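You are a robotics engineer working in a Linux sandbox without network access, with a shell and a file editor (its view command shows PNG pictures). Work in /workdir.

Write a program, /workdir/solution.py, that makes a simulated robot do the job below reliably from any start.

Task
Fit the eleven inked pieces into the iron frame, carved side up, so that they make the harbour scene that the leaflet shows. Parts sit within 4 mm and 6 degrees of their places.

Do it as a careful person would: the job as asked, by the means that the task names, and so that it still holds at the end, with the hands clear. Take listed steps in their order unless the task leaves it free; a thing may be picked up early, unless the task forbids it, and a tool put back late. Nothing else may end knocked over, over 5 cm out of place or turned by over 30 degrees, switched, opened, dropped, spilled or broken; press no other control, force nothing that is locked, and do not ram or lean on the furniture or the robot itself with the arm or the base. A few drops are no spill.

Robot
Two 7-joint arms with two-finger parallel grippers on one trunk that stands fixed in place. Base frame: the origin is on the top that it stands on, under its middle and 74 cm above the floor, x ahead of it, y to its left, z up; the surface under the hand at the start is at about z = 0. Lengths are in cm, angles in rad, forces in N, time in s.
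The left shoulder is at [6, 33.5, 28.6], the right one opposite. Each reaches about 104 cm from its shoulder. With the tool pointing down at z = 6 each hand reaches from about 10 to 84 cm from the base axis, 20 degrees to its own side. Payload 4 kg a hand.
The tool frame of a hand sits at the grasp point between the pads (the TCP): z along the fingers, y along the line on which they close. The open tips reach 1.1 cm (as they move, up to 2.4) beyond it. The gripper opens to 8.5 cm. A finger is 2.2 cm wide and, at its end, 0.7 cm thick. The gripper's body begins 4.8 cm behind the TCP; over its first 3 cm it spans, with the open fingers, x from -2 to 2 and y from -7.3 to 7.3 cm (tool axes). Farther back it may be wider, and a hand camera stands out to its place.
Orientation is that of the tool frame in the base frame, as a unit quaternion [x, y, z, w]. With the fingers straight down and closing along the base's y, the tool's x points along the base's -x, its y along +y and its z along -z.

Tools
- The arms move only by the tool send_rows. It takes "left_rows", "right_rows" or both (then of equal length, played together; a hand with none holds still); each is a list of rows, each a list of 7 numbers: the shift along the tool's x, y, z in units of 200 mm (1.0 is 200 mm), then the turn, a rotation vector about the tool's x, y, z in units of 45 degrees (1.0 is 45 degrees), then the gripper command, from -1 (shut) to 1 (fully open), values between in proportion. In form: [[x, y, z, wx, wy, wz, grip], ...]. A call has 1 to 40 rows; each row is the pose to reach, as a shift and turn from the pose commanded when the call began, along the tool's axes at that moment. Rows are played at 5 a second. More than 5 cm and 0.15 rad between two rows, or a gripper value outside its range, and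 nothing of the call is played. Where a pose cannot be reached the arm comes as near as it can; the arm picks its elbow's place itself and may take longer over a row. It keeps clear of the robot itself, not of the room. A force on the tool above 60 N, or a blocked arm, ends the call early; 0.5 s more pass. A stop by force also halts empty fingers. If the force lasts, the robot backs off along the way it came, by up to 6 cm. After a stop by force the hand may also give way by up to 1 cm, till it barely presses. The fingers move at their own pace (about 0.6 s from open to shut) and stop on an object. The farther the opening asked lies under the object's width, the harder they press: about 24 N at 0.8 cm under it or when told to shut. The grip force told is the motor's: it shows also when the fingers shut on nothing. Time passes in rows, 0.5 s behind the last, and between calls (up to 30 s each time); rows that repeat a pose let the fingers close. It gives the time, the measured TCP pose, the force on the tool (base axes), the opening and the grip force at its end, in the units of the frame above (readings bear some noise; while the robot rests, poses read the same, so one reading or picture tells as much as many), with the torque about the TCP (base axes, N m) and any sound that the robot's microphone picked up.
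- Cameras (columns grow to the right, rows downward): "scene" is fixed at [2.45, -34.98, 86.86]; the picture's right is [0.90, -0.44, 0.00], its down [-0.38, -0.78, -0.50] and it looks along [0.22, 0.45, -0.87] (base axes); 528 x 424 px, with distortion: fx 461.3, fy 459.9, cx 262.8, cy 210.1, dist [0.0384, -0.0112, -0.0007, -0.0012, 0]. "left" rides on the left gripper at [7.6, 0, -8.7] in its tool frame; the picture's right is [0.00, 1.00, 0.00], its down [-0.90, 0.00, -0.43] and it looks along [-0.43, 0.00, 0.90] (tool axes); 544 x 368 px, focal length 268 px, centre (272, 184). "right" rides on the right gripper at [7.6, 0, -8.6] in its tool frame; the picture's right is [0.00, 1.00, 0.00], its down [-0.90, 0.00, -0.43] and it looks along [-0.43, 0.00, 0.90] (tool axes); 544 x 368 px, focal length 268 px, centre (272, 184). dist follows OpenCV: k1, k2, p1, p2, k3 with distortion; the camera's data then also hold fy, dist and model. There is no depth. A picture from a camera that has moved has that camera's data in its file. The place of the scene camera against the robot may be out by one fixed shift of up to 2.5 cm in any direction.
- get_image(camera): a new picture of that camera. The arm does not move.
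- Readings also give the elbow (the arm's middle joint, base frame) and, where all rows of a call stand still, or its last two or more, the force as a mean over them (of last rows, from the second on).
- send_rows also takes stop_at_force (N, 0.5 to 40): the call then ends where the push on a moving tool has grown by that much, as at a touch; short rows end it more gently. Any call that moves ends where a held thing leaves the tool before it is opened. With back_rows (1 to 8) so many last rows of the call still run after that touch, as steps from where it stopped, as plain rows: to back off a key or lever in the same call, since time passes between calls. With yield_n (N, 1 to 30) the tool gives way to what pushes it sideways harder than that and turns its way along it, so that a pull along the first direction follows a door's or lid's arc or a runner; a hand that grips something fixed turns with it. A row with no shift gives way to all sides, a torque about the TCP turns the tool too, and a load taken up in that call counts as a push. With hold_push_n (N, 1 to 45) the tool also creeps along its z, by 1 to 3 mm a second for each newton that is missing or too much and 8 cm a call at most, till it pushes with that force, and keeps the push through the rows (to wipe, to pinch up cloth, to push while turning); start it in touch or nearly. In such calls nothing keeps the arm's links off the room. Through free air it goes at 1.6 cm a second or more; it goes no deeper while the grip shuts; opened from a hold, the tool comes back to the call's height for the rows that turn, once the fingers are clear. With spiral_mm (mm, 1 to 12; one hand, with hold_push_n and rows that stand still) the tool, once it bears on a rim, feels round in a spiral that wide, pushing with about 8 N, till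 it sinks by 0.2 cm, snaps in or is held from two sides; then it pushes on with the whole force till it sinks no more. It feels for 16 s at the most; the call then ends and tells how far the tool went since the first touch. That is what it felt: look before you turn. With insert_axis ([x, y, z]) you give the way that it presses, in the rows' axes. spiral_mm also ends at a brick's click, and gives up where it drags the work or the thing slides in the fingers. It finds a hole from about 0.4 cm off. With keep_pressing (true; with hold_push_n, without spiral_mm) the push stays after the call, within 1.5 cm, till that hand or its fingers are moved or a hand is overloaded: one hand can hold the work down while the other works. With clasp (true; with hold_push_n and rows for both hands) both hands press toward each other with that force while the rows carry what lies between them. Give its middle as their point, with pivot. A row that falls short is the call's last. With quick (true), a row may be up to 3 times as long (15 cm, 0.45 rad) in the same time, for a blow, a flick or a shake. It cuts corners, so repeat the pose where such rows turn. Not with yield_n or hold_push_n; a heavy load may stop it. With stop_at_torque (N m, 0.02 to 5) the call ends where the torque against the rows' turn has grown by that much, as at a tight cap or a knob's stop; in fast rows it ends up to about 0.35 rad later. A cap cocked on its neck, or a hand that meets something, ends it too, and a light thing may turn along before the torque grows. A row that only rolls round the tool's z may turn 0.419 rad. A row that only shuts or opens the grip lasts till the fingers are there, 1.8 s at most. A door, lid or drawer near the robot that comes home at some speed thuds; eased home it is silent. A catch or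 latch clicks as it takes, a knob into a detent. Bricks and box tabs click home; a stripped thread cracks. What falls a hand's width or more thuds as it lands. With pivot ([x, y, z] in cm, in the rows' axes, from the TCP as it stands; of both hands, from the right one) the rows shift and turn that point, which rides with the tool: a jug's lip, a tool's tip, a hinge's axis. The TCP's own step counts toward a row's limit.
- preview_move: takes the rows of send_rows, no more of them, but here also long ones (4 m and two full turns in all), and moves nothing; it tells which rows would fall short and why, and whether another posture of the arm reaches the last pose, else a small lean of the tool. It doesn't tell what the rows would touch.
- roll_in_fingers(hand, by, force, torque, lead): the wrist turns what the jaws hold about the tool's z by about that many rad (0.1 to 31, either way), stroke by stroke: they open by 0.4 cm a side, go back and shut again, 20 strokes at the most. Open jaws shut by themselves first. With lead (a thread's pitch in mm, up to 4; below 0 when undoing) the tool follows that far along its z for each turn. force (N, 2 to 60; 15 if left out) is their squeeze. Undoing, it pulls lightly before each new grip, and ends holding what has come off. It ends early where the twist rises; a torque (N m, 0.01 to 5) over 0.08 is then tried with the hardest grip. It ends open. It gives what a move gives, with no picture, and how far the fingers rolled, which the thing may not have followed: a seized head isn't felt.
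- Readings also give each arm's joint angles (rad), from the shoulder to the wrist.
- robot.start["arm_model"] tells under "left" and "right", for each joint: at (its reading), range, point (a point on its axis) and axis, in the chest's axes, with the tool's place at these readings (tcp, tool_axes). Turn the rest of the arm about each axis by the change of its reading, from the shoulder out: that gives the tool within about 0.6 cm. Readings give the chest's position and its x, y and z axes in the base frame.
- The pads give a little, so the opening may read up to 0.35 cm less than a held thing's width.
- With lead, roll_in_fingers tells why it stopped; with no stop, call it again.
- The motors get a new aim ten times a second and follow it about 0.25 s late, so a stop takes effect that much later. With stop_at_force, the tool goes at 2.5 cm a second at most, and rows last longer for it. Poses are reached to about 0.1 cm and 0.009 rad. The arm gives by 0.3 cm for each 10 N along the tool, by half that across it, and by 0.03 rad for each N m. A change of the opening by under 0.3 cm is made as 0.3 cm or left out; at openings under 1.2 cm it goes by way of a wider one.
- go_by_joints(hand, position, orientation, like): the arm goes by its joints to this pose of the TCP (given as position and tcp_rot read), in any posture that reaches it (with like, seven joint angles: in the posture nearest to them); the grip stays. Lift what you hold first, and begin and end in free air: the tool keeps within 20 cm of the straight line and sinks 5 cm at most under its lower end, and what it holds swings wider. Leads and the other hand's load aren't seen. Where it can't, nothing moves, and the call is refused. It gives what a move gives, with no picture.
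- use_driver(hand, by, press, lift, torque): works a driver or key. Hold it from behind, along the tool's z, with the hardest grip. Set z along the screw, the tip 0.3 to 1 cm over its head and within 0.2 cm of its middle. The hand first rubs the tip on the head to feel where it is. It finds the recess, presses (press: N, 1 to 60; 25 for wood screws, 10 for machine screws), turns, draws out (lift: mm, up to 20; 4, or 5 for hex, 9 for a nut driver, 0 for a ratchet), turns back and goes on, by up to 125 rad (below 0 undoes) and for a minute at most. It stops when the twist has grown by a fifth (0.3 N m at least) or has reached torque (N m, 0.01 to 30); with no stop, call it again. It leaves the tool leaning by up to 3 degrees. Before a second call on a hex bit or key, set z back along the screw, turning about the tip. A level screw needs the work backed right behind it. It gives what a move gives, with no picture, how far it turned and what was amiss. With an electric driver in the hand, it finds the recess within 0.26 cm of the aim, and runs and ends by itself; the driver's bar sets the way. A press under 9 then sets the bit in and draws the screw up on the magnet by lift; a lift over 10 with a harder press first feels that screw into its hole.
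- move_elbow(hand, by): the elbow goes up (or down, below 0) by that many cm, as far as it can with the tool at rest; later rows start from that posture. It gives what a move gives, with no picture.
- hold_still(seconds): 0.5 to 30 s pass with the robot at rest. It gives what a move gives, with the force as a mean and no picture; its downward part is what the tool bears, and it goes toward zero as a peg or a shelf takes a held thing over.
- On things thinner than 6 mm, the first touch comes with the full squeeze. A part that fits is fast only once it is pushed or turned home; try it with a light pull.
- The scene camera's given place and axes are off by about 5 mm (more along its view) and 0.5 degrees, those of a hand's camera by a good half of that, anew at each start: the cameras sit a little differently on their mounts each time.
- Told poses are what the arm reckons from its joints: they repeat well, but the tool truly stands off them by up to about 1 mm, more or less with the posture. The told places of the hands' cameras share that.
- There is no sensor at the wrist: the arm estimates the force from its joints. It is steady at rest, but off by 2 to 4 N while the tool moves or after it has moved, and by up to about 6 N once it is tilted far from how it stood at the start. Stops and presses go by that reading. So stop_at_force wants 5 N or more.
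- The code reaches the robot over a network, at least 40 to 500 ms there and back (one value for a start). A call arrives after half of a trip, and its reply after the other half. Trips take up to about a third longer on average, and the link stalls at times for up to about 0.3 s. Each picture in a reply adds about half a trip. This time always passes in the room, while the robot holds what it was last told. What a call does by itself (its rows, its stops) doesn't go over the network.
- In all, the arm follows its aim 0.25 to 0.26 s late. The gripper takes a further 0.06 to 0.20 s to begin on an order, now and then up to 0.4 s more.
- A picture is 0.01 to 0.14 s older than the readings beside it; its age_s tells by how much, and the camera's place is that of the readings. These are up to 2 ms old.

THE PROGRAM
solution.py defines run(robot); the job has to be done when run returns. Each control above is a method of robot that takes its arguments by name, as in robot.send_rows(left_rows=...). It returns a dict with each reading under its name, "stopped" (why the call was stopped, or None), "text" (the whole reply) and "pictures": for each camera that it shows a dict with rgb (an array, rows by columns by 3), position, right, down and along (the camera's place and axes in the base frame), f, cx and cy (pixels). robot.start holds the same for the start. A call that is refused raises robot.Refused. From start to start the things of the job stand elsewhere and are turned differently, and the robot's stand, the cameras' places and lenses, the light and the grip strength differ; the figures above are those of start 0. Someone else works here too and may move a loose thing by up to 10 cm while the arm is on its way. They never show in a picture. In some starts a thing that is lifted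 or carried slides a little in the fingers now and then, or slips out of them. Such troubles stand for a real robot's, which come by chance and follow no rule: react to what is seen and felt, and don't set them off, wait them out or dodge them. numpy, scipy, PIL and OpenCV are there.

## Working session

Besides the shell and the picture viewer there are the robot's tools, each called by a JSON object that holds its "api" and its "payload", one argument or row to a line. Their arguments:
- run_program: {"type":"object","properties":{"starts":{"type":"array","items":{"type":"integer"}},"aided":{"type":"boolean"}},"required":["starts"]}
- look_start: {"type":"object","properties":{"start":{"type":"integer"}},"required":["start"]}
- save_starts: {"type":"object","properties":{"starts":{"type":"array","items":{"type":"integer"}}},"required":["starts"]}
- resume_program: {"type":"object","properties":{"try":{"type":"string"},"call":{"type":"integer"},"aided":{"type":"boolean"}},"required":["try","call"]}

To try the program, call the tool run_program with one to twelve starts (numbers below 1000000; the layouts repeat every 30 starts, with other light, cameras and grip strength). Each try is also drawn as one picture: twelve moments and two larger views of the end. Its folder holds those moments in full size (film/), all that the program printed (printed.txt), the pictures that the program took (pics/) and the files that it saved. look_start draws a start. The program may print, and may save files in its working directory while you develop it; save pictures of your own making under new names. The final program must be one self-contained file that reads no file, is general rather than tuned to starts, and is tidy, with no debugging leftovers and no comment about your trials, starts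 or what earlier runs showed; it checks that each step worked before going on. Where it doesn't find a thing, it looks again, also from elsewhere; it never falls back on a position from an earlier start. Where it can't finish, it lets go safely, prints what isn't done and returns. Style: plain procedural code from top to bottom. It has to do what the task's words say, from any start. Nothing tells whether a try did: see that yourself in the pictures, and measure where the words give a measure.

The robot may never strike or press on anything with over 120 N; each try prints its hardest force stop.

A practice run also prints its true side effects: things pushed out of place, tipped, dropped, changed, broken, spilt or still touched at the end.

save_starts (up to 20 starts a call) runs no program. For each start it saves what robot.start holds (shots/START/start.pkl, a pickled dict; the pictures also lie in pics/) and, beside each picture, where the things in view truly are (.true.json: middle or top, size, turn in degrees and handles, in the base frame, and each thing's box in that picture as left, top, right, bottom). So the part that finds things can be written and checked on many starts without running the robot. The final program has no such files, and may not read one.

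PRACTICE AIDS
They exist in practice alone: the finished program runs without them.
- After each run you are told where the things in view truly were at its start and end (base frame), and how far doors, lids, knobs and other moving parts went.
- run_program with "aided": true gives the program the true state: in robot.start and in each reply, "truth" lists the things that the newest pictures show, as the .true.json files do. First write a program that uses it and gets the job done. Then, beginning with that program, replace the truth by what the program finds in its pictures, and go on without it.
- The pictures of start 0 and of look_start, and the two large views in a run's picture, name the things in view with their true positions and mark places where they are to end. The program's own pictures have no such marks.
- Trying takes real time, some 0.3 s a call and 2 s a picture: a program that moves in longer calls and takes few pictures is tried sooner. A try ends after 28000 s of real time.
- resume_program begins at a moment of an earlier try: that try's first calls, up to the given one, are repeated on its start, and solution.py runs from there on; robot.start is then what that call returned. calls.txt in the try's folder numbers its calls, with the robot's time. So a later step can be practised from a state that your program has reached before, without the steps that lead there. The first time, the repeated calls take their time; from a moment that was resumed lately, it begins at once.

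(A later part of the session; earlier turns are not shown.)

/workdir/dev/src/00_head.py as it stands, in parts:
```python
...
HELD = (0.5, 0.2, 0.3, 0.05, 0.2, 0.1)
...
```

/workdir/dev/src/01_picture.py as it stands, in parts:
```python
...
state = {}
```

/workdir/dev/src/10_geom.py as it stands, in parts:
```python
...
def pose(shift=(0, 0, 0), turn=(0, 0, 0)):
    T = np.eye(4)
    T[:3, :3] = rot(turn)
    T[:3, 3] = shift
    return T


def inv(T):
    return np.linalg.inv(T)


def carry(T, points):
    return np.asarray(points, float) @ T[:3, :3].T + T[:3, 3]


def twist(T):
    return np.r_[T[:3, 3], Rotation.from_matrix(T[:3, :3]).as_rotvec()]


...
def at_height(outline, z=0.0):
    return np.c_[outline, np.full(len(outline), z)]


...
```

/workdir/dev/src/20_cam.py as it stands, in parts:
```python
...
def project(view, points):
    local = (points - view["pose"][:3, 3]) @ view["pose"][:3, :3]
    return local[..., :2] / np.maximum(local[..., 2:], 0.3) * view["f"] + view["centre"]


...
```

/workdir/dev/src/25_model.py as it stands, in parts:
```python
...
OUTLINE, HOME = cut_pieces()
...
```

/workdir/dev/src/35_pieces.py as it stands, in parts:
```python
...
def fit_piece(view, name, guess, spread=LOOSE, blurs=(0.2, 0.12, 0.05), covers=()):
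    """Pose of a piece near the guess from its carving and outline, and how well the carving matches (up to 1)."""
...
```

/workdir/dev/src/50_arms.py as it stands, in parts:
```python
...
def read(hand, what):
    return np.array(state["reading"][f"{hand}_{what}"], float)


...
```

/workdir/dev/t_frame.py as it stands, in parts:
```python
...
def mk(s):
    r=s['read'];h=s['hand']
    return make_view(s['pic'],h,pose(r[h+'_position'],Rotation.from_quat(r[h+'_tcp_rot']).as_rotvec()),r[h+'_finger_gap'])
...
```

```bash
cd /workdir/dev/src; cat 50_arms.py 60_survey.py 70_plan.py
```

```text
# ---------------------------------------------------------------- the arms

def read(hand, what):
    return np.array(state["reading"][f"{hand}_{what}"], float)


def tool(hand):
    return pose(read(hand, "position"), Rotation.from_quat(read(hand, "tcp_rot")).as_rotvec())


def look(hand):
    picture = state["robot"].get_image(camera=hand)["pictures"][hand]
    return make_view(picture, hand, tool(hand), float(read(hand, "finger_gap")))


def forward(hand, angles):
    """The tool's pose at these joint angles, with a point on each joint's axis and the axes."""
    model = state["model"][hand]
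    R, shift, points, axes = np.eye(3), np.array(state["reading"]["chest position"], float), [], []
    for point, axis, angle in zip(model["point"], model["axis"], angles - model["at"]):
        points.append(R @ point + shift)
        axes.append(R @ axis)
        R = R @ rot(axis * angle)
        shift = points[-1] - R @ point
    T = np.eye(4)
    T[:3, :3], T[:3, 3] = R @ model["tool_axes"].T, R @ model["tcp"] + shift
    return T, np.array(points), np.array(axes)


def posture(hand, T, like=None):
    """Joint angles that reach T with the elbow up and room to spare at each joint, or None."""
    model = state["model"][hand]
    bearing = -SIDE[hand] * np.arctan2(T[1, 3] - model["point"][1][1], T[0, 3] - model["point"][1][0])
    starts = [[bearing, 0.5, swing, 1.8, 0, 0.8, 0] for swing in (0, 0.4, -0.4)] if like is None else [like]
    for start in starts:
        angles = np.array(start, float)
        for _ in range(40):
            now, points, axes = forward(hand, angles)
            error = np.r_[(T[:3, 3] - now[:3, 3]) / 30, now[:3, :3] @ twist(inv(now) @ T)[3:], start[2] - angles[2]]
            if np.abs(error).max() < 1e-3:
                angles = (angles + np.pi) % (2 * np.pi) - np.pi
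                if np.all((angles > model["range"][:, 0] + 0.08) & (angles < model["range"][:, 1] - 0.08)) and angles[3] > 0.35:
                    return angles
                break
            change = np.vstack([np.cross(axes, now[:3, 3] - points).T / 30, axes.T, np.eye(7)[2]])
            step = np.linalg.solve(change.T @ change + 1e-4 * np.eye(7), change.T @ error)
            angles += step * min(1, 0.5 / np.abs(step).max())
    return None


def note_reply(hand, reply, target):
    """Keeps the readings and the commanded pose. Tells whether the hand got to the target."""
    state["reading"] = reply
    distance, angle = apart(tool(hand), target)
    arrived = not reply["stopped"] and distance < 0.3 and angle < 1.5
    state["aim"][hand] = target if arrived else tool(hand)
    return arrived


def rows_to(hand, targets, pace):
    rows, start = [], np.zeros(6)
    for target in targets:
        end = twist(inv(state["aim"][hand]) @ target)
        count = int(max(np.linalg.norm((end - start)[:3]) / pace, np.linalg.norm((end - start)[3:]) / 0.1)) + 1
        rows += [[*(row[:3] / 20), *(row[3:] / (np.pi / 4)), state["grip"][hand]] for row in np.linspace(start, end, count + 1)[1:]]
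        start = end
    return {f"{hand}_rows": [[float(value) for value in row] for row in rows]}


def glide(hand, *targets, pace=1.5, guard=None):
    """Moves the tool in straight lines, by so many cm a row. With a guard it stops at that force."""
    options = {} if guard is None else dict(stop_at_force=guard)
    return note_reply(hand, state["robot"].send_rows(**rows_to(hand, targets, pace), **options), targets[-1])


def in_reach(hand, target):
    return "every row is in reach" in state["robot"].preview_move(**rows_to(hand, [target], 1.5))["text"]


def set_gap(hand, gap):
    """Drives the fingers toward this opening and gives the one that they come to."""
    grip = float(np.clip(gap / 4.25 - 1, -1, 1))
    if abs(grip - state["grip"][hand]) > 0.01:
        state["grip"][hand] = grip
        glide(hand, state["aim"][hand], state["aim"][hand])
    return float(read(hand, "finger_gap"))


def travel(hand, target, load=None):
    """Takes the hand to the target by its joints, as low as is clear. A load is (name, pose in the tool)."""
    points, skip = hand_points(round(float(read(hand, "finger_gap")), 1)), ()
    if load:
        points, skip = np.vstack([points, carry(load[1], fill(prism(load[0])))]), load[:1]
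    start, angles, ending = state["aim"][hand], read(hand, "joint angles"), posture(hand, target)
    if ending is None:
        return False
    for height in (0, 8, 10, 13, 17, 22):
        first, last = (raised(T, max(0, height - T[2, 3])) for T in (start, target))
        ends = posture(hand, first, angles) if height > start[2, 3] else angles, posture(hand, last, ending)
        if ends[0] is None or ends[1] is None:
            continue
        path = np.linspace(*ends, int(np.abs(ends[1] - ends[0]).max() / 0.12) + 6)
        if min(clearance(carry(forward(hand, q)[0], points), skip) for q in path) < 1.2:
            continue
        if height > start[2, 3] and not glide(hand, first):
            return False
        try:
            reply = state["robot"].go_by_joints(hand=hand, position=last[:3, 3].tolist(), like=ends[1].tolist(),
                                                orientation=Rotation.from_matrix(last[:3, :3]).as_quat().tolist())
        except state["robot"].Refused:
            continue
        return note_reply(hand, reply, last) and (height <= target[2, 3] or glide(hand, target))
    return False


def park(hand):
    rest = pointing_down(PARK[hand], 90 * SIDE[hand])
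    return apart(tool(hand), rest)[0] < 1 or travel(hand, rest)


def bring(hand, target):
    """Takes an empty hand to the target, after the other one has made way."""
    return park("left" if hand == "right" else "right") and travel(hand, target)


# ---------------------------------------------------------------- looking around

def sweep(hand, shift=0):
    """Views of this hand's half of the table, taken from the middle outward."""
    views = []
    for share, x in zip((0, 1 / 3, 2 / 3), (35, 29, 35)):
        if bring(hand, pointing_down((x + shift, share * PARK[hand][1], 26), 90 * SIDE[hand])):
            views.append(look(hand))
    park(hand)
    return views + [look(hand)]


def over_frame(hand, frame, degrees, height):
    """Brings the hand's camera over the frame from that direction and gives its view, or None."""
    for lean in (0, 12, -12):
        target = pointing_down(frame[:3, 3], degrees * SIDE[hand]) @ pose(turn=(0, np.radians(lean), 0))
        if bring(hand, moved(target, (-1, 0, -height, 0, 0, 0))):
            return look(hand)
    return None


def calibrate(hand, rough):
    """Measures the camera's mounting error on the frame, and the frame as this arm reckons it."""
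    views, sightings = [], []
    for degrees in (70, 160, 250, 320):
        view = over_frame(hand, rough, degrees, 15)
        T, score = search_frame(view) if view else (None, 0)
        if score > 0.55 and apart(T, rough)[0] < 4:
            views.append(view)
            sightings.append(turned_like(T, rough))
    if len(views) < 3:
        return False
    frame, _ = fit_mount(views, sightings)
    views += filter(None, [over_frame(hand, frame, degrees, 7) for degrees in (270, 90)])
    frame, agreement = fit_mount(views, [frame] * len(views))
    if agreement < 0.55:
        state["mount"][hand] = np.zeros(6)
        return False
    state["frame"][hand] = frame
    return True


def survey():
    """Finds the frame, the things around it and the pieces. Tells whether the work can begin."""
    views = []
    for shift in (0, -4, 4):
        views += sweep("left", shift) + sweep("right", shift)
        state["room"] = {name: T for name, (T, score) in search_room(views).items() if score > 0.4}
        rough, score = max(map(search_frame, views), key=lambda found: found[1])
        if score > 0.6 and len(state["room"]) == 3 or shift > 0:
            break
    if score < 0.5 or "board" not in state["room"]:
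        return False
    if not all(calibrate(hand, rough) or calibrate(hand, rough) for hand in ("right", "left")):
        return False
    views = [remount(view) for view in views]
    state["room"].update((name, T) for name, (T, score) in search_room(views).items() if score > 0.4)
    for name in ORDER:
        note_piece(name, search_piece(views, name))
    return True


def note_piece(name, T):
    """Keeps where a piece was seen, or forgets it if it wasn't. Tells which."""
    state["pieces"].pop(name, None)
    if T is not None:
        state["pieces"][name] = T
    return T is not None


def see_piece(view, name):
    """Looks for a piece where it was, then in the whole view."""
    if name in state["pieces"]:
        T, match = fit_piece(view, name, state["pieces"][name])
        if match > 0.8 and is_lying(T):
            return note_piece(name, T)
    return note_piece(name, search_piece([view], name))


def look_for(name, hand):
    """Looks for a lost piece from higher up, then all over the table."""
    set_gap(hand, 8.5)
    here = state["aim"][hand]
    if bring(hand, pointing_down((*np.clip(here[:2, 3], (28, -36), (40, 42)), 22), np.degrees(heading(here)) + 180)):
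        if see_piece(look(hand), name):
            return True
    for shift, other in product((0, -6), sorted(SIDE, key=lambda side: side != hand)):
        if note_piece(name, search_piece(sweep(other, shift), name)):
            return True
    return False


# ---------------------------------------------------------------- choosing grasps

def home(hand, name):
    return state["frame"][hand] @ pose((*HOME[name], PIECE_THICK - POCKET_DEPTH))


def back(T, distance=STAND_OFF):
    return moved(T, (0, 0, -distance, 0, 0, 0))


def holds(name):
    """Ways to take a piece, as dicts. Only a shallow, upright hold on the parallel sides can put it in place."""
    left_top, left_bottom, right_bottom, right_top = OUTLINE[name][:, 0]
    middle = OUTLINE[name][:, 0].mean()
    slants = np.arctan(np.array([left_top - left_bottom, right_top - right_bottom]) / PIECE_DEPTH)
    across = (right_top + right_bottom - left_top - left_bottom) / 2 + 1.1 * np.ptp(slants)
    found = []
    for turn, width in ((0, PIECE_DEPTH), (180, PIECE_DEPTH), (90, across), (270, across)):
        upright = pointing_down((middle, 0, 0), turn - (np.degrees(slants.mean()) if turn % 180 else 0))
        ways = [(DEEP, lean, tilt) for lean in (0, 12, -12, 24, -24, 36, 48) for tilt in (0, 12, -12)]
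        for depth, lean, tilt in ways + ([] if turn % 180 else [(SHALLOW, 0, 0), (SHALLOW - 0.25, 0, 0)]):
            tips = moved(upright, (0, 0, depth, 0, 0, 0)) @ pose(turn=(np.radians(tilt), 0, 0)) @ pose(turn=(0, np.radians(lean), 0))
            direct = depth < DEEP
            cost = 4 * (SHALLOW - depth) if direct else 10 + 2 * bool(turn % 180) + abs(lean - 3) / 12 + abs(tilt) / 4
            found.append(dict(key=(turn, depth, lean, tilt), tool=back(tips, tip_reach(width)), width=width, direct=direct,
                              cost=cost, gap=round(width + (1.4 if direct else 1.6), 1)))
    return found


def room_for(hold, name, T):
    """The least room around the hand as it comes down on the piece at T and shuts."""
    grasp = T @ hold["tool"]
    points = [carry(back(grasp, distance), hand_points(hold["gap"])) for distance in (0, 2, STAND_OFF)]
    return clearance(np.vstack(points + [carry(grasp, hand_points(round(hold["width"], 1)))]), (name,))


def postures(hand, grasp):
    """Joint angles at a grasp, if the arm also reaches the poses above it and behind it; else None."""
    angles = posture(hand, back(grasp))
    if angles is None or any(posture(hand, T, angles) is None for T in (grasp, raised(grasp, 2))):
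        return None
    return angles


def best_grasp(name, T, shunned=(), direct=None):
    """The cheapest (hand, hold) for the piece at T, or None."""
    options = []
    for hold in holds(name):
        if direct in (None, hold["direct"]) and slope(T @ hold["tool"]) < 50:
            room = room_for(hold, name, T)
            if room > 0.08:
                options.append((hold["cost"] + 6 * max(0.0, 0.6 - room), hold))
    best, best_cost = None, np.inf
    for cost, hold in sorted(options, key=lambda option: option[0]):
        for hand in SIDE:
            if cost >= best_cost or (hand, hold["key"]) in shunned:
                continue
            angles = postures(hand, T @ hold["tool"])
            if angles is None:
                continue
            effort = 0.2 * np.abs(angles - read(hand, "joint angles")).max() + 4 * max(0.0, abs(angles[3] - 1.6) - 0.7)
            if hold["direct"]:
                placing = home(hand, name) @ hold["tool"]
                there = postures(hand, placing)
                if there is None or clearance(carry(placing, hand_points(hold["gap"])), ("frame", *ORDER)) < 0.5:
                    continue
                effort += 0.5 * np.abs(there - angles).max() + 4 * max(0.0, abs(there[3] - 1.6) - 0.7)
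            if cost + effort < best_cost:
                best, best_cost = (hand, hold), cost + effort
    return best


def resting_places(hand, name, load):
    """Poses on the open board where the held piece can be left and then taken for fitting, the nearest first."""
    now = tool(hand) @ load
    spots = carry(state["room"]["board"], at_height(plane_grid(4 - BOARD_HALF, BOARD_HALF - 3.9, 2).reshape(-1, 2), PIECE_THICK))
    disc = at_height(np.array([(r * np.cos(a), r * np.sin(a)) for r in (0, 2.5, 4.8) for a in np.arange(0, 6.28, 0.4)]), -1.2)
    spots = [spot for spot in spots if clearance(spot + disc, (name,)) > 0.85]
    hold = dict(tool=inv(load), width=float(read(hand, "finger_gap")), gap=round(float(read(hand, "finger_gap")) + 1.2, 1))
    towards = (now[:3, 3] + state["frame"][hand][:3, 3]) / 2
    for spot in sorted(spots, key=lambda spot: np.linalg.norm(spot - towards)):
        for turn in (0, 45, -45, 90, -90, 135, -135, 180):
            T = pose(spot, (0, 0, heading(now) + np.radians(turn)))
            if room_for(hold, name, T) > 0.15 and postures(hand, T @ hold["tool"]) is not None:
                if best_grasp(name, T, direct=True):
                    yield T
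                    break
```

```bash
cd /workdir/dev/src; cat 80_act.py; cat ../t_frame.py
```

```text
# ---------------------------------------------------------------- handling a piece

def holding(hand):
    """Whether something keeps the fingers apart."""
    return read(hand, "finger_gap") > 4.25 * (state["grip"][hand] + 1) + 0.3


def levelled(T):
    return pose(T[:3, 3], (0, 0, heading(T))) if slope(T) < 2.5 else T


def let_go(hand, wider=1.0):
    set_gap(hand, read(hand, "finger_gap") + wider)
    glide(hand, back(state["aim"][hand], 2), back(state["aim"][hand], STAND_OFF + 1))


def pick(hand, name, hold):
    """Takes the piece from the stand-off. Gives its pose in the tool, or None."""
    grasp = levelled(state["pieces"][name]) @ hold["tool"]
    if not (glide(hand, back(grasp, 2.5)) and glide(hand, grasp, pace=0.5, guard=GUARD)):
        glide(hand, back(state["aim"][hand], 3), back(grasp))
        return None
    load = inv(tool(hand)) @ levelled(state["pieces"][name])
    gap = set_gap(hand, hold["width"] - 1.3)
    if abs(gap - hold["width"]) > 0.7:
        set_gap(hand, hold["gap"])
        glide(hand, back(grasp))
        return None
    glide(hand, raised(grasp, 0.4), raised(grasp, 1.5), back(raised(grasp, 1.5), 3.5), pace=1.0)
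    return load if holding(hand) else None


def see_load(view, name, load):
    """Pose of the held piece in the tool, or None if it doesn't show near the given one."""
    for turn in (0, 0.35, -0.35):
        T, match = fit_piece(view, name, view["tool"] @ pose(turn=(0, 0, 0)) @ moved(load, (0, 0, 0, 0, turn, 0)), HELD)
        if match > 0.8:
            return inv(view["tool"]) @ T
    return None


def set_down(hand, name, load):
    """Leaves the held piece lying flat on the open board."""
    seen = see_load(look(hand), name, load)
    load = load if seen is None else seen
    for _, T in zip(range(6), resting_places(hand, name, load)):
        arrived = travel(hand, raised(T, 4.5) @ inv(load), (name, load))
        if not holding(hand):
            return
        if arrived:
            seen = see_load(look(hand), name, load)
            load = load if seen is None or apart(seen, load)[1] > 20 else seen
            glide(hand, raised(T, 1.5) @ inv(load))
            glide(hand, raised(T, 0.03) @ inv(load), pace=0.3, guard=GUARD)
            note_piece(name, T)
            break
    else:
        low = np.min(carry(tool(hand) @ load, prism(name))[:, 2])
        glide(hand, raised(state["aim"][hand], -low), pace=0.6, guard=GUARD)
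        note_piece(name, tool(hand) @ load)
    let_go(hand)


def is_seated(hand, name, T, slack=0.35):
    off = inv(home(hand, name)) @ T
    return np.hypot(*off[:2, 3]) < slack and abs(off[2, 3]) < 0.25 and slope(off) < 4 and abs(heading(off)) < 0.08


def entry_shift(hand, name):
    """How far from its place, along the frame's axes, a piece comes down so as to miss those already there."""
    offs = {other: carry(inv(state["frame"][hand]) @ state["pieces"][other], at_height(OUTLINE[other]))[:, :2]
            - OUTLINE[other] - HOME[other] for other in state["seated"]}
    right = max([0] + [off[:, 0].max() for other, off in offs.items() if HOME[other][1] == HOME[name][1]])
    down = min([0] + [off[:, 1].min() for other, off in offs.items() if HOME[other][1] > HOME[name][1]])
    return np.array([0.35 + right, -0.25 + down, 0])


def place(hand, name, load):
    """Puts the held piece in its place. Tells whether it was let go there; if not, it may still be held."""
    hover = moved(home(hand, name), (*entry_shift(hand, name)[:2], 4, 0, 0, 0))
    if not travel(hand, hover @ inv(load), (name, load)) or not holding(hand):
        return False
    view = look(hand)
    load = see_load(view, name, load)
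    if load is None:
        return False
    covers = [(name, view["tool"] @ load)] + [(other, T) for other, T in state["pieces"].items() if other != name]
    frame, agreement = fit_frame(view, state["frame"][hand], covers)
    if agreement > 0.6:
        state["frame"][hand] = frame
    tips = carry(inv(load), [(x, y, tip_reach(PIECE_DEPTH)) for x in (-1.1, 1.1) for y in (-2.8, 2.8)])
    depth = -tips[:, 2].min()
    if depth > SHALLOW + 0.35:
        return False
    target = moved(home(hand, name), (-0.02, 0.02, 0, 0, 0, 0))
    shift = entry_shift(hand, name)
    over_rim = max(POCKET_DEPTH + 0.2, depth + 0.25)
    release = 0.1 if HOME[name][1] > 0 and name not in ROWS[1][0] and not set(state["seated"]) - set(ROWS[0][0]) else depth + 0.15

    def at(sideways, height):
        return moved(target, (*sideways[:2], height, 0, 0, 0)) @ inv(load)

    if not glide(hand, at(shift, 3.0)):
        return False
    if not glide(hand, at(shift, over_rim), at((0, 0), over_rim), at((0, 0), release), pace=0.25, guard=GUARD):
        if holding(hand):
            glide(hand, raised(state["aim"][hand], 4))
        return False
    note_piece(name, home(hand, name))
    let_go(hand, 0.7)
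    return True


def fit_in(name):
    """Brings a piece from wherever it lies to its place. Tells whether it is seen to sit there."""
    hand, shunned = "right", set()
    for _ in range(16):
        if name not in state["pieces"] and not look_for(name, hand):
            return False
        known = state["pieces"][name]
        choice = best_grasp(name, levelled(known), shunned)
        if choice is None:
            return False
        hand, hold = choice
        if not bring(hand, back(levelled(known) @ hold["tool"])):
            shunned.add((hand, hold["key"]))
            continue
        set_gap(hand, hold["gap"])
        if not see_piece(look(hand), name):
            continue
        T = levelled(state["pieces"][name])
        distance, angle = apart(known, T)
        if distance > 1.5 or angle > 12:
            shunned.clear()
            continue
        if room_for(hold, name, T) < 0.05 or not in_reach(hand, T @ hold["tool"]):
            shunned.add((hand, hold["key"]))
            continue
        load = pick(hand, name, hold)
        if load is None:
            continue
        shunned.clear()
        if not (hold["direct"] and place(hand, name, load)) and holding(hand):
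            set_down(hand, name, load)
        if see_piece(look(hand), name) and is_seated(hand, name, state["pieces"][name]):
            return True
    return False


def check_scene():
    """Looks at the whole frame and gives the pieces that sit in their places."""
    good = set()
    for degrees in (150, 240, 60):
        view = over_frame("right", state["frame"]["right"], degrees, 12)
        for name in ORDER if view else ():
            T, match = fit_piece(view, name, home("right", name))
            if match > 0.8 and is_seated("right", name, T):
                good.add(name)
        if len(good) == len(ORDER):
            break
    return [name for name in ORDER if name in good]


def run(robot):
    start = robot.start
    state.update(robot=robot, reading=start, room={}, frame={}, pieces={}, seated=[], grip=dict.fromkeys(SIDE, 1.0),
                 mount={hand: np.zeros(6) for hand in SIDE},
                 model={hand: {key: np.array(start["arm_model"][hand][key], float)
                               for key in ("at", "range", "point", "axis", "tcp", "tool_axes")} for hand in SIDE})
    state["aim"] = {hand: tool(hand) for hand in SIDE}
    if not survey():
        print("Not done: the frame was not found.")
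        return
    for name in ORDER:
        if fit_in(name):
            state["seated"].append(name)
    state["seated"] = check_scene()
    for hand in SIDE:
        park(hand)
    missing = [name for name in ORDER if name not in state["seated"]]
    print("Not done: these pieces are not in place: " + ", ".join(missing) if missing else "All pieces are in place.")
import glob,pickle,time,sys
exec(''.join(open(f).read() for f in sorted(glob.glob('src/*.py'))))
np.set_printoptions(precision=3,suppress=True,linewidth=170)
def mk(s):
    r=s['read'];h=s['hand']
    return make_view(s['pic'],h,pose(r[h+'_position'],Rotation.from_quat(r[h+'_tcp_rot']).as_rotvec()),r[h+'_finger_gap'])
if __name__=='__main__':
  cal={}
  for d in sorted(glob.glob('../runs/00[67]_*')):
    S=pickle.load(open(d+'/snaps.pkl','rb'))
    state['mount']={'left':np.zeros(6),'right':np.zeros(6)}
    tr=[t for s in S for t in s['truth'] if t['name']=='iron frame'][0]
    t=time.time()
    V=[mk(s) for s in S if s['tag']=='survey'] or [mk(s) for s in S if s['tag']=='frame'][:3]
    F=search_frame(V)
    print(d,tr['centre'],tr['yaw'],F[:3,3],np.degrees(heading(F)),round(time.time()-t,1))
    for h in('right','left'):
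        V=[mk(s) for s in S if s['tag']=='frame' and s['hand']==h]
        F2,q=fit_mount(V,F)
        print('  ',h,len(V),state['mount'][h][:3],np.degrees(state['mount'][h][3:]),F2[:3,3],np.degrees(heading(F2)).round(2),slope(F2).round(2),q.round(2))
        for v in V[:4]:
            F3,q=fit_frame(v,moved(F2,[.2,-.1,0,0,0,.01])); e=twist(inv(F2)@F3); print('        ',e[:3],np.degrees(e[3:]),q.round(2))
    cal[d]=dict(state['mount'])
  pickle.dump(cal,open('cal1.pkl','wb'))
  v=V[-1]; im=v['rgb'].copy(); im[v['free']==0]=im[v['free']==0]*.7+[60,0,0]
  S=pickle.load(open('../runs/006_start0/snaps.pkl','rb')); state['mount']=cal['../runs/006_start0']
  v=[mk(s) for s in S if s['tag']=='fingers'][2]; im2=v['rgb'].copy(); im2[v['free']==0]=im2[v['free']==0]*.7+[60,0,0]
  cv2.imwrite('a.png',np.hstack([im,im2])[:,:,::-1].astype('uint8'))
```

```bash
cd /workdir; cut -c1-200 runs/008_start0/log.txt | head -170; ls runs/008_start0
```

```text
   0.0  survey
   9.8    #3 picture 0 left
  12.4    #5 picture 1 left
  15.4    #7 picture 2 left
  18.7    #9 picture 3 left
  23.1    #11 picture 4 right
  25.5    #13 picture 5 right
  28.3    #15 picture 6 right
  31.2    #17 picture 7 right
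  31.2    search_room [8] -> {board(<37.60 8.60 0.90 h0.0 s0.0> 0.75) tub(<47.00 -40.80 8.50 h-90.0 s0.0> 0.68) leaflet(<54.20 17.60 0.20 h-2.0 s0.0> 0.80)} 
  44.8    #19 picture 8 right
  51.6    #21 picture 9 right
  58.4    #23 picture 10 right
  75.2    #25 picture 11 right
  93.1    #27 picture 12 right
 103.7    #29 picture 13 right
 103.7    calibrate right <35.26 8.63 2.20 h-90.0 s0.0> -> True [-0.12 -0.13 -1.  ] [-0.08 -0.09 -0.11] <35.05 9.00 2.20 h-90.0 s0.1>
 111.7    #32 picture 14 left
 118.6    #34 picture 15 left
 125.3    #36 picture 16 left
 130.5    #38 picture 17 left
 134.8    #40 picture 18 left
 145.3    #42 picture 19 left
 145.3    calibrate left <35.26 8.63 2.20 h-90.0 s0.0> -> True [ 0.06  0.29 -0.65] [-0.03  0.1  -0.02] <35.07 9.03 2.20 h-89.7 s0.1>
 145.3    search_room [8] -> {board(<37.60 9.00 0.90 h0.0 s0.0> 0.81) tub(<47.40 -41.20 8.50 h-90.0 s0.0> 0.71) leaflet(<54.60 17.80 0.20 h-2.0 s0.0> 0.80)} 
 145.3  survey -> True {board<37.60 9.00 0.90 h0.0 s0.0> tub<47.40 -41.20 8.50 h-90.0 s0.0> leaflet<54.60 17.80 0.20 h-2.0 s0.0>}{cloud<48.20 1.09 3.13 h22.1 s2.9> gull<19.41 22.36 2.20 h-48.5 s0.7> s
 145.3  fit_in cloud
 145.3    best_grasp cloud <48.20 1.09 3.13 h22.1 s2.9> set() -> (right (0, 0.7, 0, 0)) 
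 185.4    #46 picture 20 right
 185.4    see_piece view cloud -> True <48.14 1.10 3.13 h21.8 s0.7> true ([48.1, 1.1, 2.0], 22.0, 0)
 185.4    pick right cloud (0, 0.7, 0, 0)
 193.2    pick -> <-0.22 0.01 1.49 h180.0 s0.2> 
 193.2    place right cloud <-0.22 0.01 1.49 h180.0 s0.2>
 200.6      #53 picture 21 right
 200.6      see_load view cloud <-0.22 0.01 1.49 h180.0 s0.2> -> None 
 200.6    place -> False 
 200.6    set_down right cloud <-0.22 0.01 1.49 h180.0 s0.2>
 200.6      #54 picture 22 right
 200.6      see_load view cloud <-0.22 0.01 1.49 h180.0 s0.2> -> None 
 200.6      best_grasp cloud <47.60 25.00 3.00 h0.0 s0.0> -> (left (180, 0.7, 0, 0)) 
 208.1      #56 picture 23 right
 208.1      see_load view cloud <-0.22 0.01 1.49 h180.0 s0.2> -> <-0.28 0.02 1.66 h-179.8 s1.2> delta <0.06 0.01 -0.16 h-0.2 s1.1> mid [47.63 24.99  6.22] true ([47.5, 25.0, 6.2], 0.0, 0)
 215.1    set_down -> None 
 215.1    #61 picture 24 right
 215.1    see_piece view cloud -> True <47.44 24.97 3.12 h0.4 s0.7> true ([47.4, 24.9, 2.0], 0.0, 0)
 215.1    best_grasp cloud <47.44 24.97 3.12 h0.4 s0.0> set() -> (left (180, 0.7, 0, 0)) 
 230.7    #65 picture 25 left
 230.7    see_piece view cloud -> True <47.35 24.98 2.79 h0.5 s1.0> true ([47.4, 24.9, 2.0], 0.0, 0)
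 230.7    pick left cloud (180, 0.7, 0, 0)
 238.8    pick -> <0.21 -0.01 1.48 h-0.2 s0.2> 
 238.8    place left cloud <0.21 -0.01 1.48 h-0.2 s0.2>
 243.4      #72 picture 26 left
 243.4      see_load view cloud <0.21 -0.01 1.48 h-0.2 s0.2> -> <-0.02 -0.06 1.60 h-0.4 s2.4> delta <-0.23 0.06 -0.12 h0.2 s2.5> mid [39.06 15.01  6.23] true ([39.0, 14.7, 6.5], -90.0, 0)
 243.4      fit_frame <0.01 -0.01 -0.02 h-0.0 s0.1> 0.91
 252.2    place -> True 
 252.2    #77 picture 27 left
 252.2    see_piece view cloud -> True <39.24 14.82 3.36 h-89.4 s0.3> true ([39.2, 14.7, 2.4], -90.0, 0) OFF <0.26 -0.00 -0.03 h0.3 s0.4>
 252.2  fit_in -> True 
 252.2  fit_in gull
 252.2    best_grasp gull <19.41 22.36 2.20 h-48.5 s0.0> set() -> (right (0, 0.7, 0, 0)) 
 262.5    #81 picture 28 right
 262.5    see_piece view gull -> True <19.39 22.42 2.29 h-48.8 s0.8> true ([19.4, 22.4, 1.1], -49.0, 0)
 262.5    pick right gull (0, 0.7, 0, 0)
 270.5    pick -> <0.06 -0.02 1.54 h-179.7 s0.1> 
 270.5    place right gull <0.06 -0.02 1.54 h-179.7 s0.1>
 272.6      #88 picture 29 right
 272.6      see_load view gull <0.06 -0.02 1.54 h-179.7 s0.1> -> None 
 272.6    place -> False 
 272.6    set_down right gull <0.06 -0.02 1.54 h-179.7 s0.1>
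 272.6      #89 picture 30 right
 272.6      see_load view gull <0.06 -0.02 1.54 h-179.7 s0.1> -> None 
 272.6      best_grasp gull <35.60 -7.00 3.00 h-89.9 s0.0> -> (right (0, 0.7, 0, 0)) 
 276.7      #91 picture 31 right
 276.7      see_load view gull <0.06 -0.02 1.54 h-179.7 s0.1> -> None 
 283.9    set_down -> None 
 283.9    #96 picture 32 right
 283.9    see_piece view gull -> True <35.66 -7.01 3.14 h-89.9 s0.6> true ([35.6, -7.0, 2.0], -90.0, 0)
 283.9    best_grasp gull <35.66 -7.01 3.14 h-89.9 s0.0> set() -> (right (0, 0.7, 0, 0)) 
 287.5    #99 picture 33 right
 287.5    see_piece view gull -> True <35.67 -7.01 3.11 h-89.8 s0.7> true ([35.6, -7.0, 2.0], -90.0, 0)
 287.5    pick right gull (0, 0.7, 0, 0)
 295.6    pick -> <0.07 -0.02 1.53 h179.8 s0.1> 
 295.6    place right gull <0.07 -0.02 1.53 h179.8 s0.1>
 295.6      STOP call 105 go_by_joints stopped (right hand): the held thing left the tool; the commanded pose is now the measured one
 298.2      travel right <39.03 10.47 8.92 h89.8 s0.2> (gull <0.07 -0.02 1.53 h179.8 s0.1>) -> False 
 298.2    place -> False 
 298.2    #106 picture 34 right
 298.2    see_piece view gull -> False 
 298.2    look_for gull right
 304.2      #109 picture 35 right
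 304.2      see_piece view gull -> True <39.13 10.47 3.72 h-92.2 s2.0> true ([39.1, 10.4, 2.4], -92.0, 0) OFF <0.68 -0.12 0.32 h-2.2 s2.1>
 304.2    look_for -> True 
 304.2    best_grasp gull <39.13 10.47 3.72 h-92.2 s0.0> set() -> (right (0, 0.7, 0, 0)) 
 309.3    #112 picture 36 right
 309.3    see_piece view gull -> True <39.09 10.49 3.60 h-92.4 s0.5> true ([39.1, 10.4, 2.4], -92.0, 0) OFF <0.67 -0.16 0.20 h-2.4 s0.6>
 309.3    pick right gull (0, 0.7, 0, 0)
 318.3    pick -> <0.06 0.06 1.50 h179.9 s0.3> 
 318.3    place right gull <0.06 0.06 1.50 h179.9 s0.3>
 319.5      #119 picture 37 right
 319.5      see_load view gull <0.06 0.06 1.50 h179.9 s0.3> -> None 
 319.5    place -> False 
 319.5    set_down right gull <0.06 0.06 1.50 h179.9 s0.3>
 319.5      #120 picture 38 right
 319.5      see_load view gull <0.06 0.06 1.50 h179.9 s0.3> -> None 
 319.5      best_grasp gull <35.60 -7.00 3.00 h-90.2 s0.0> -> (right (0, 0.7, 0, 0)) 
 323.5      #122 picture 39 right
 323.5      see_load view gull <0.06 0.06 1.50 h179.9 s0.3> -> None 
 331.1    set_down -> None 
 331.1    #127 picture 40 right
 331.1    see_piece view gull -> True <35.56 -7.05 3.15 h-90.3 s1.2> true ([35.5, -7.1, 2.0], -90.0, 0)
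 331.1    best_grasp gull <35.56 -7.05 3.15 h-90.3 s0.0> set() -> (right (0, 0.7, 0, 0)) 
 334.7    #130 picture 41 right
 334.7    see_piece view gull -> True <35.57 -7.05 3.12 h-90.5 s0.6> true ([35.5, -7.1, 2.0], -90.0, 0)
 334.7    pick right gull (0, 0.7, 0, 0)
 342.5    pick -> <0.09 0.02 1.51 h-179.9 s0.2> 
 342.5    place right gull <0.09 0.02 1.51 h-179.9 s0.2>
 345.1      #137 picture 42 right
 345.1      see_load view gull <0.09 0.02 1.51 h-179.9 s0.2> -> None 
 345.1    place -> False 
 345.1    set_down right gull <0.09 0.02 1.51 h-179.9 s0.2>
 345.1      #138 picture 43 right
 345.1      see_load view gull <0.09 0.02 1.51 h-179.9 s0.2> -> None 
 345.1      best_grasp gull <35.60 -7.00 3.00 h-90.0 s0.0> -> (right (0, 0.7, 0, 0)) 
 349.4      #140 picture 44 right
 349.4      see_load view gull <0.09 0.02 1.51 h-179.9 s0.2> -> None 
 351.3      STOP call 142 send_rows stopped in row 5 (right hand): the force on the tool changed by as much as was asked; the commanded pose now lies on the row's line, as far along as the tool go
 353.5      glide right <35.59 -7.09 4.54 h90.2 s0.2> -> False 
 356.7    set_down -> None 
 356.7    #145 picture 45 right
 356.7    see_piece view gull -> True <35.57 -7.06 3.07 h-89.8 s1.6> true ([35.5, -7.0, 2.0], -90.0, 0)
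 356.7    best_grasp gull <35.57 -7.06 3.07 h-89.8 s0.0> set() -> (right (0, 0.7, 0, 0)) 
 360.4    #148 picture 46 right
 360.4    see_piece view gull -> True <35.55 -7.03 3.09 h-90.0 s0.6> true ([35.5, -7.0, 2.0], -90.0, 0)
 360.4    pick right gull (0, 0.7, 0, 0)
 368.2    pick -> <0.05 -0.05 1.53 h-179.8 s0.2> 
 368.2    place right gull <0.05 -0.05 1.53 h-179.8 s0.2>
 370.7      #155 picture 47 right
 370.7      see_load view gull <0.05 -0.05 1.53 h-179.8 s0.2> -> None 
 370.7    place -> False 
 370.7    set_down right gull <0.05 -0.05 1.53 h-179.8 s0.2>
 370.7      #156 picture 48 right
 370.7      see_load view gull <0.05 -0.05 1.53 h-179.8 s0.2> -> None 
 370.7      best_grasp gull <35.60 -7.00 3.00 h-90.0 s0.0> -> (right (0, 0.7, 0, 0)) 
 374.8      #158 picture 49 right
 374.8      see_load view gull <0.05 -0.05 1.53 h-179.8 s0.2> -> None 
 382.1    set_down -> None 
 382.1    #163 picture 50 right
 382.1    see_piece view gull -> True <35.70 -7.00 3.14 h-89.8 s1.1> true ([35.7, -7.0, 2.0], -90.0, 0)
 382.1    best_grasp gull <35.70 -7.00 3.14 h-89.8 s0.0> set() -> (right (0, 0.7, 0, 0)) 
 385.7    #166 picture 51 right
 385.7    see_piece view gull -> True <35.68 -7.03 3.07 h-89.9 s0.5> true ([35.7, -7.0, 2.0], -90.0, 0)
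 385.7    pick right gull (0, 0.7, 0, 0)
 393.6    pick -> <0.05 0.03 1.55 h-179.9 s0.2> 
 393.6    place right gull <0.05 0.03 1.55 h-179.9 s0.2>
 396.0      #173 picture 52 right
 396.0      see_load view gull <0.05 0.03 1.55 h-179.9 s0.2> -> None 
 396.0    place -> False 
 396.0    set_down right gull <0.05 0.03 1.55 h-179.9 s0.2>
 396.0      #174 picture 53 right
 396.0      see_load view gull <0.05 0.03 1.55 h-179.9 s0.2> -> None 
 396.0      best_grasp gull <35.60 -7.00 3.00 h-89.9 s0.0> -> (right (0, 0.7, 0, 0)) 
 400.1      #176 picture 54 right
 400.1      see_load view gull <0.05 0.03 1.55 h-179.9 s0.2> -> None 
 407.3    set_down -> None 
 407.3    #181 picture 55 right
 407.3    see_piece view gull -> True <35.58 -6.89 3.12 h-89.8 s1.4> true ([35.6, -6.9, 2.0], -90.0, 0)
 407.3    best_grasp gull <35.58 -6.89 3.12 h-89.8 s0.0> set() -> (right (0, 0.7, 0, 0)) 
 410.9    #184 picture 56 right
 410.9    see_piece view gull -> True <35.57 -6.90 3.08 h-90.1 s0.4> true ([35.6, -6.9, 2.0], -90.0, 0)
 410.9    pick right gull (0, 0.7, 0, 0)
calls.txt
film
film.png
log.txt
pics
printed.txt
snaps.pkl
solution.py
```

```bash
cd /workdir/dev; cat > t_l.py <<'E'
exec(open('t_frame.py').read().split("if __name__")[0])
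def load(d):
    return pickle.load(open(d+'/snaps.pkl','rb'))
def view_of(s):
    state.update(pickle.loads(s['state'])); return mk(s)
def true_pose(s,name):
    t=[t for t in s['truth'] if t['name']==name+' piece']
    if not t: return None
    t=t[0]; return pose(np.add(t['centre'],[0,0,1.05]),(0,0,np.radians(t['yaw'])))
def draw(v,items,z=3,box=None):
    im=v['rgb'].copy(); im[v['free']==0]=im[v['free']==0]*.8+[40,0,0]
    im=cv2.resize(im,None,fx=z,fy=z,interpolation=cv2.INTER_CUBIC).clip(0,255).astype('uint8').copy()
    for name,T,c in items:
        if T is None: continue
        p=(project(v,carry(T,at_height(OUTLINE[name])))+.5)*z-.5
        cv2.polylines(im,[np.round(p*16).astype(np.int32)],True,c,1,cv2.LINE_AA,4)
    if box: im=im[box[1]*z:box[3]*z,box[0]*z:box[2]*z]
    return im
def save(ims,cols,fn='a.png'):
    while len(ims)%cols: ims.append(ims[0]*0)
    cv2.imwrite(fn,np.vstack([np.hstack(ims[i:i+cols]) for i in range(0,len(ims),cols)])[:,:,::-1])
if __name__=='__main__':
    S=load('../runs/008_start0'); ims=[]
    for i,n in((21,'cloud'),(23,'cloud'),(26,'cloud'),(29,'gull'),(31,'gull'),(37,'gull')):
        v=view_of(S[i]); T=true_pose(S[i],n)
        F,m=fit_piece(v,n,T,HELD); print(i,n,m,twist(inv(T)@F), v['gap'])
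        ims.append(draw(v,[(n,T,(0,255,0)),(n,F,(255,255,0))],3,(192,120,352,280)))
    save(ims,3)
E
python t_l.py
```

```text
21 cloud 0.7022964358329773 [ 0.219  0.029 -0.144 -0.015 -0.039  0.   ] 4.11
23 cloud 0.8835375905036926 [ 0.118 -0.012  0.014  0.001 -0.017 -0.005] 4.11
26 cloud 0.8988697528839111 [-0.265  0.037 -0.258  0.018  0.036  0.009] 4.11
29 gull 0.3142377436161041 [ 0.769 -0.028 -0.935  0.073  0.202 -0.007] 4.11
31 gull 0.7028566598892212 [ 0.126  0.038 -0.125 -0.005 -0.009 -0.001] 4.11
37 gull 0.34985291957855225 [ 0.567  0.043 -0.704  0.057  0.238 -0.011] 4.11
```

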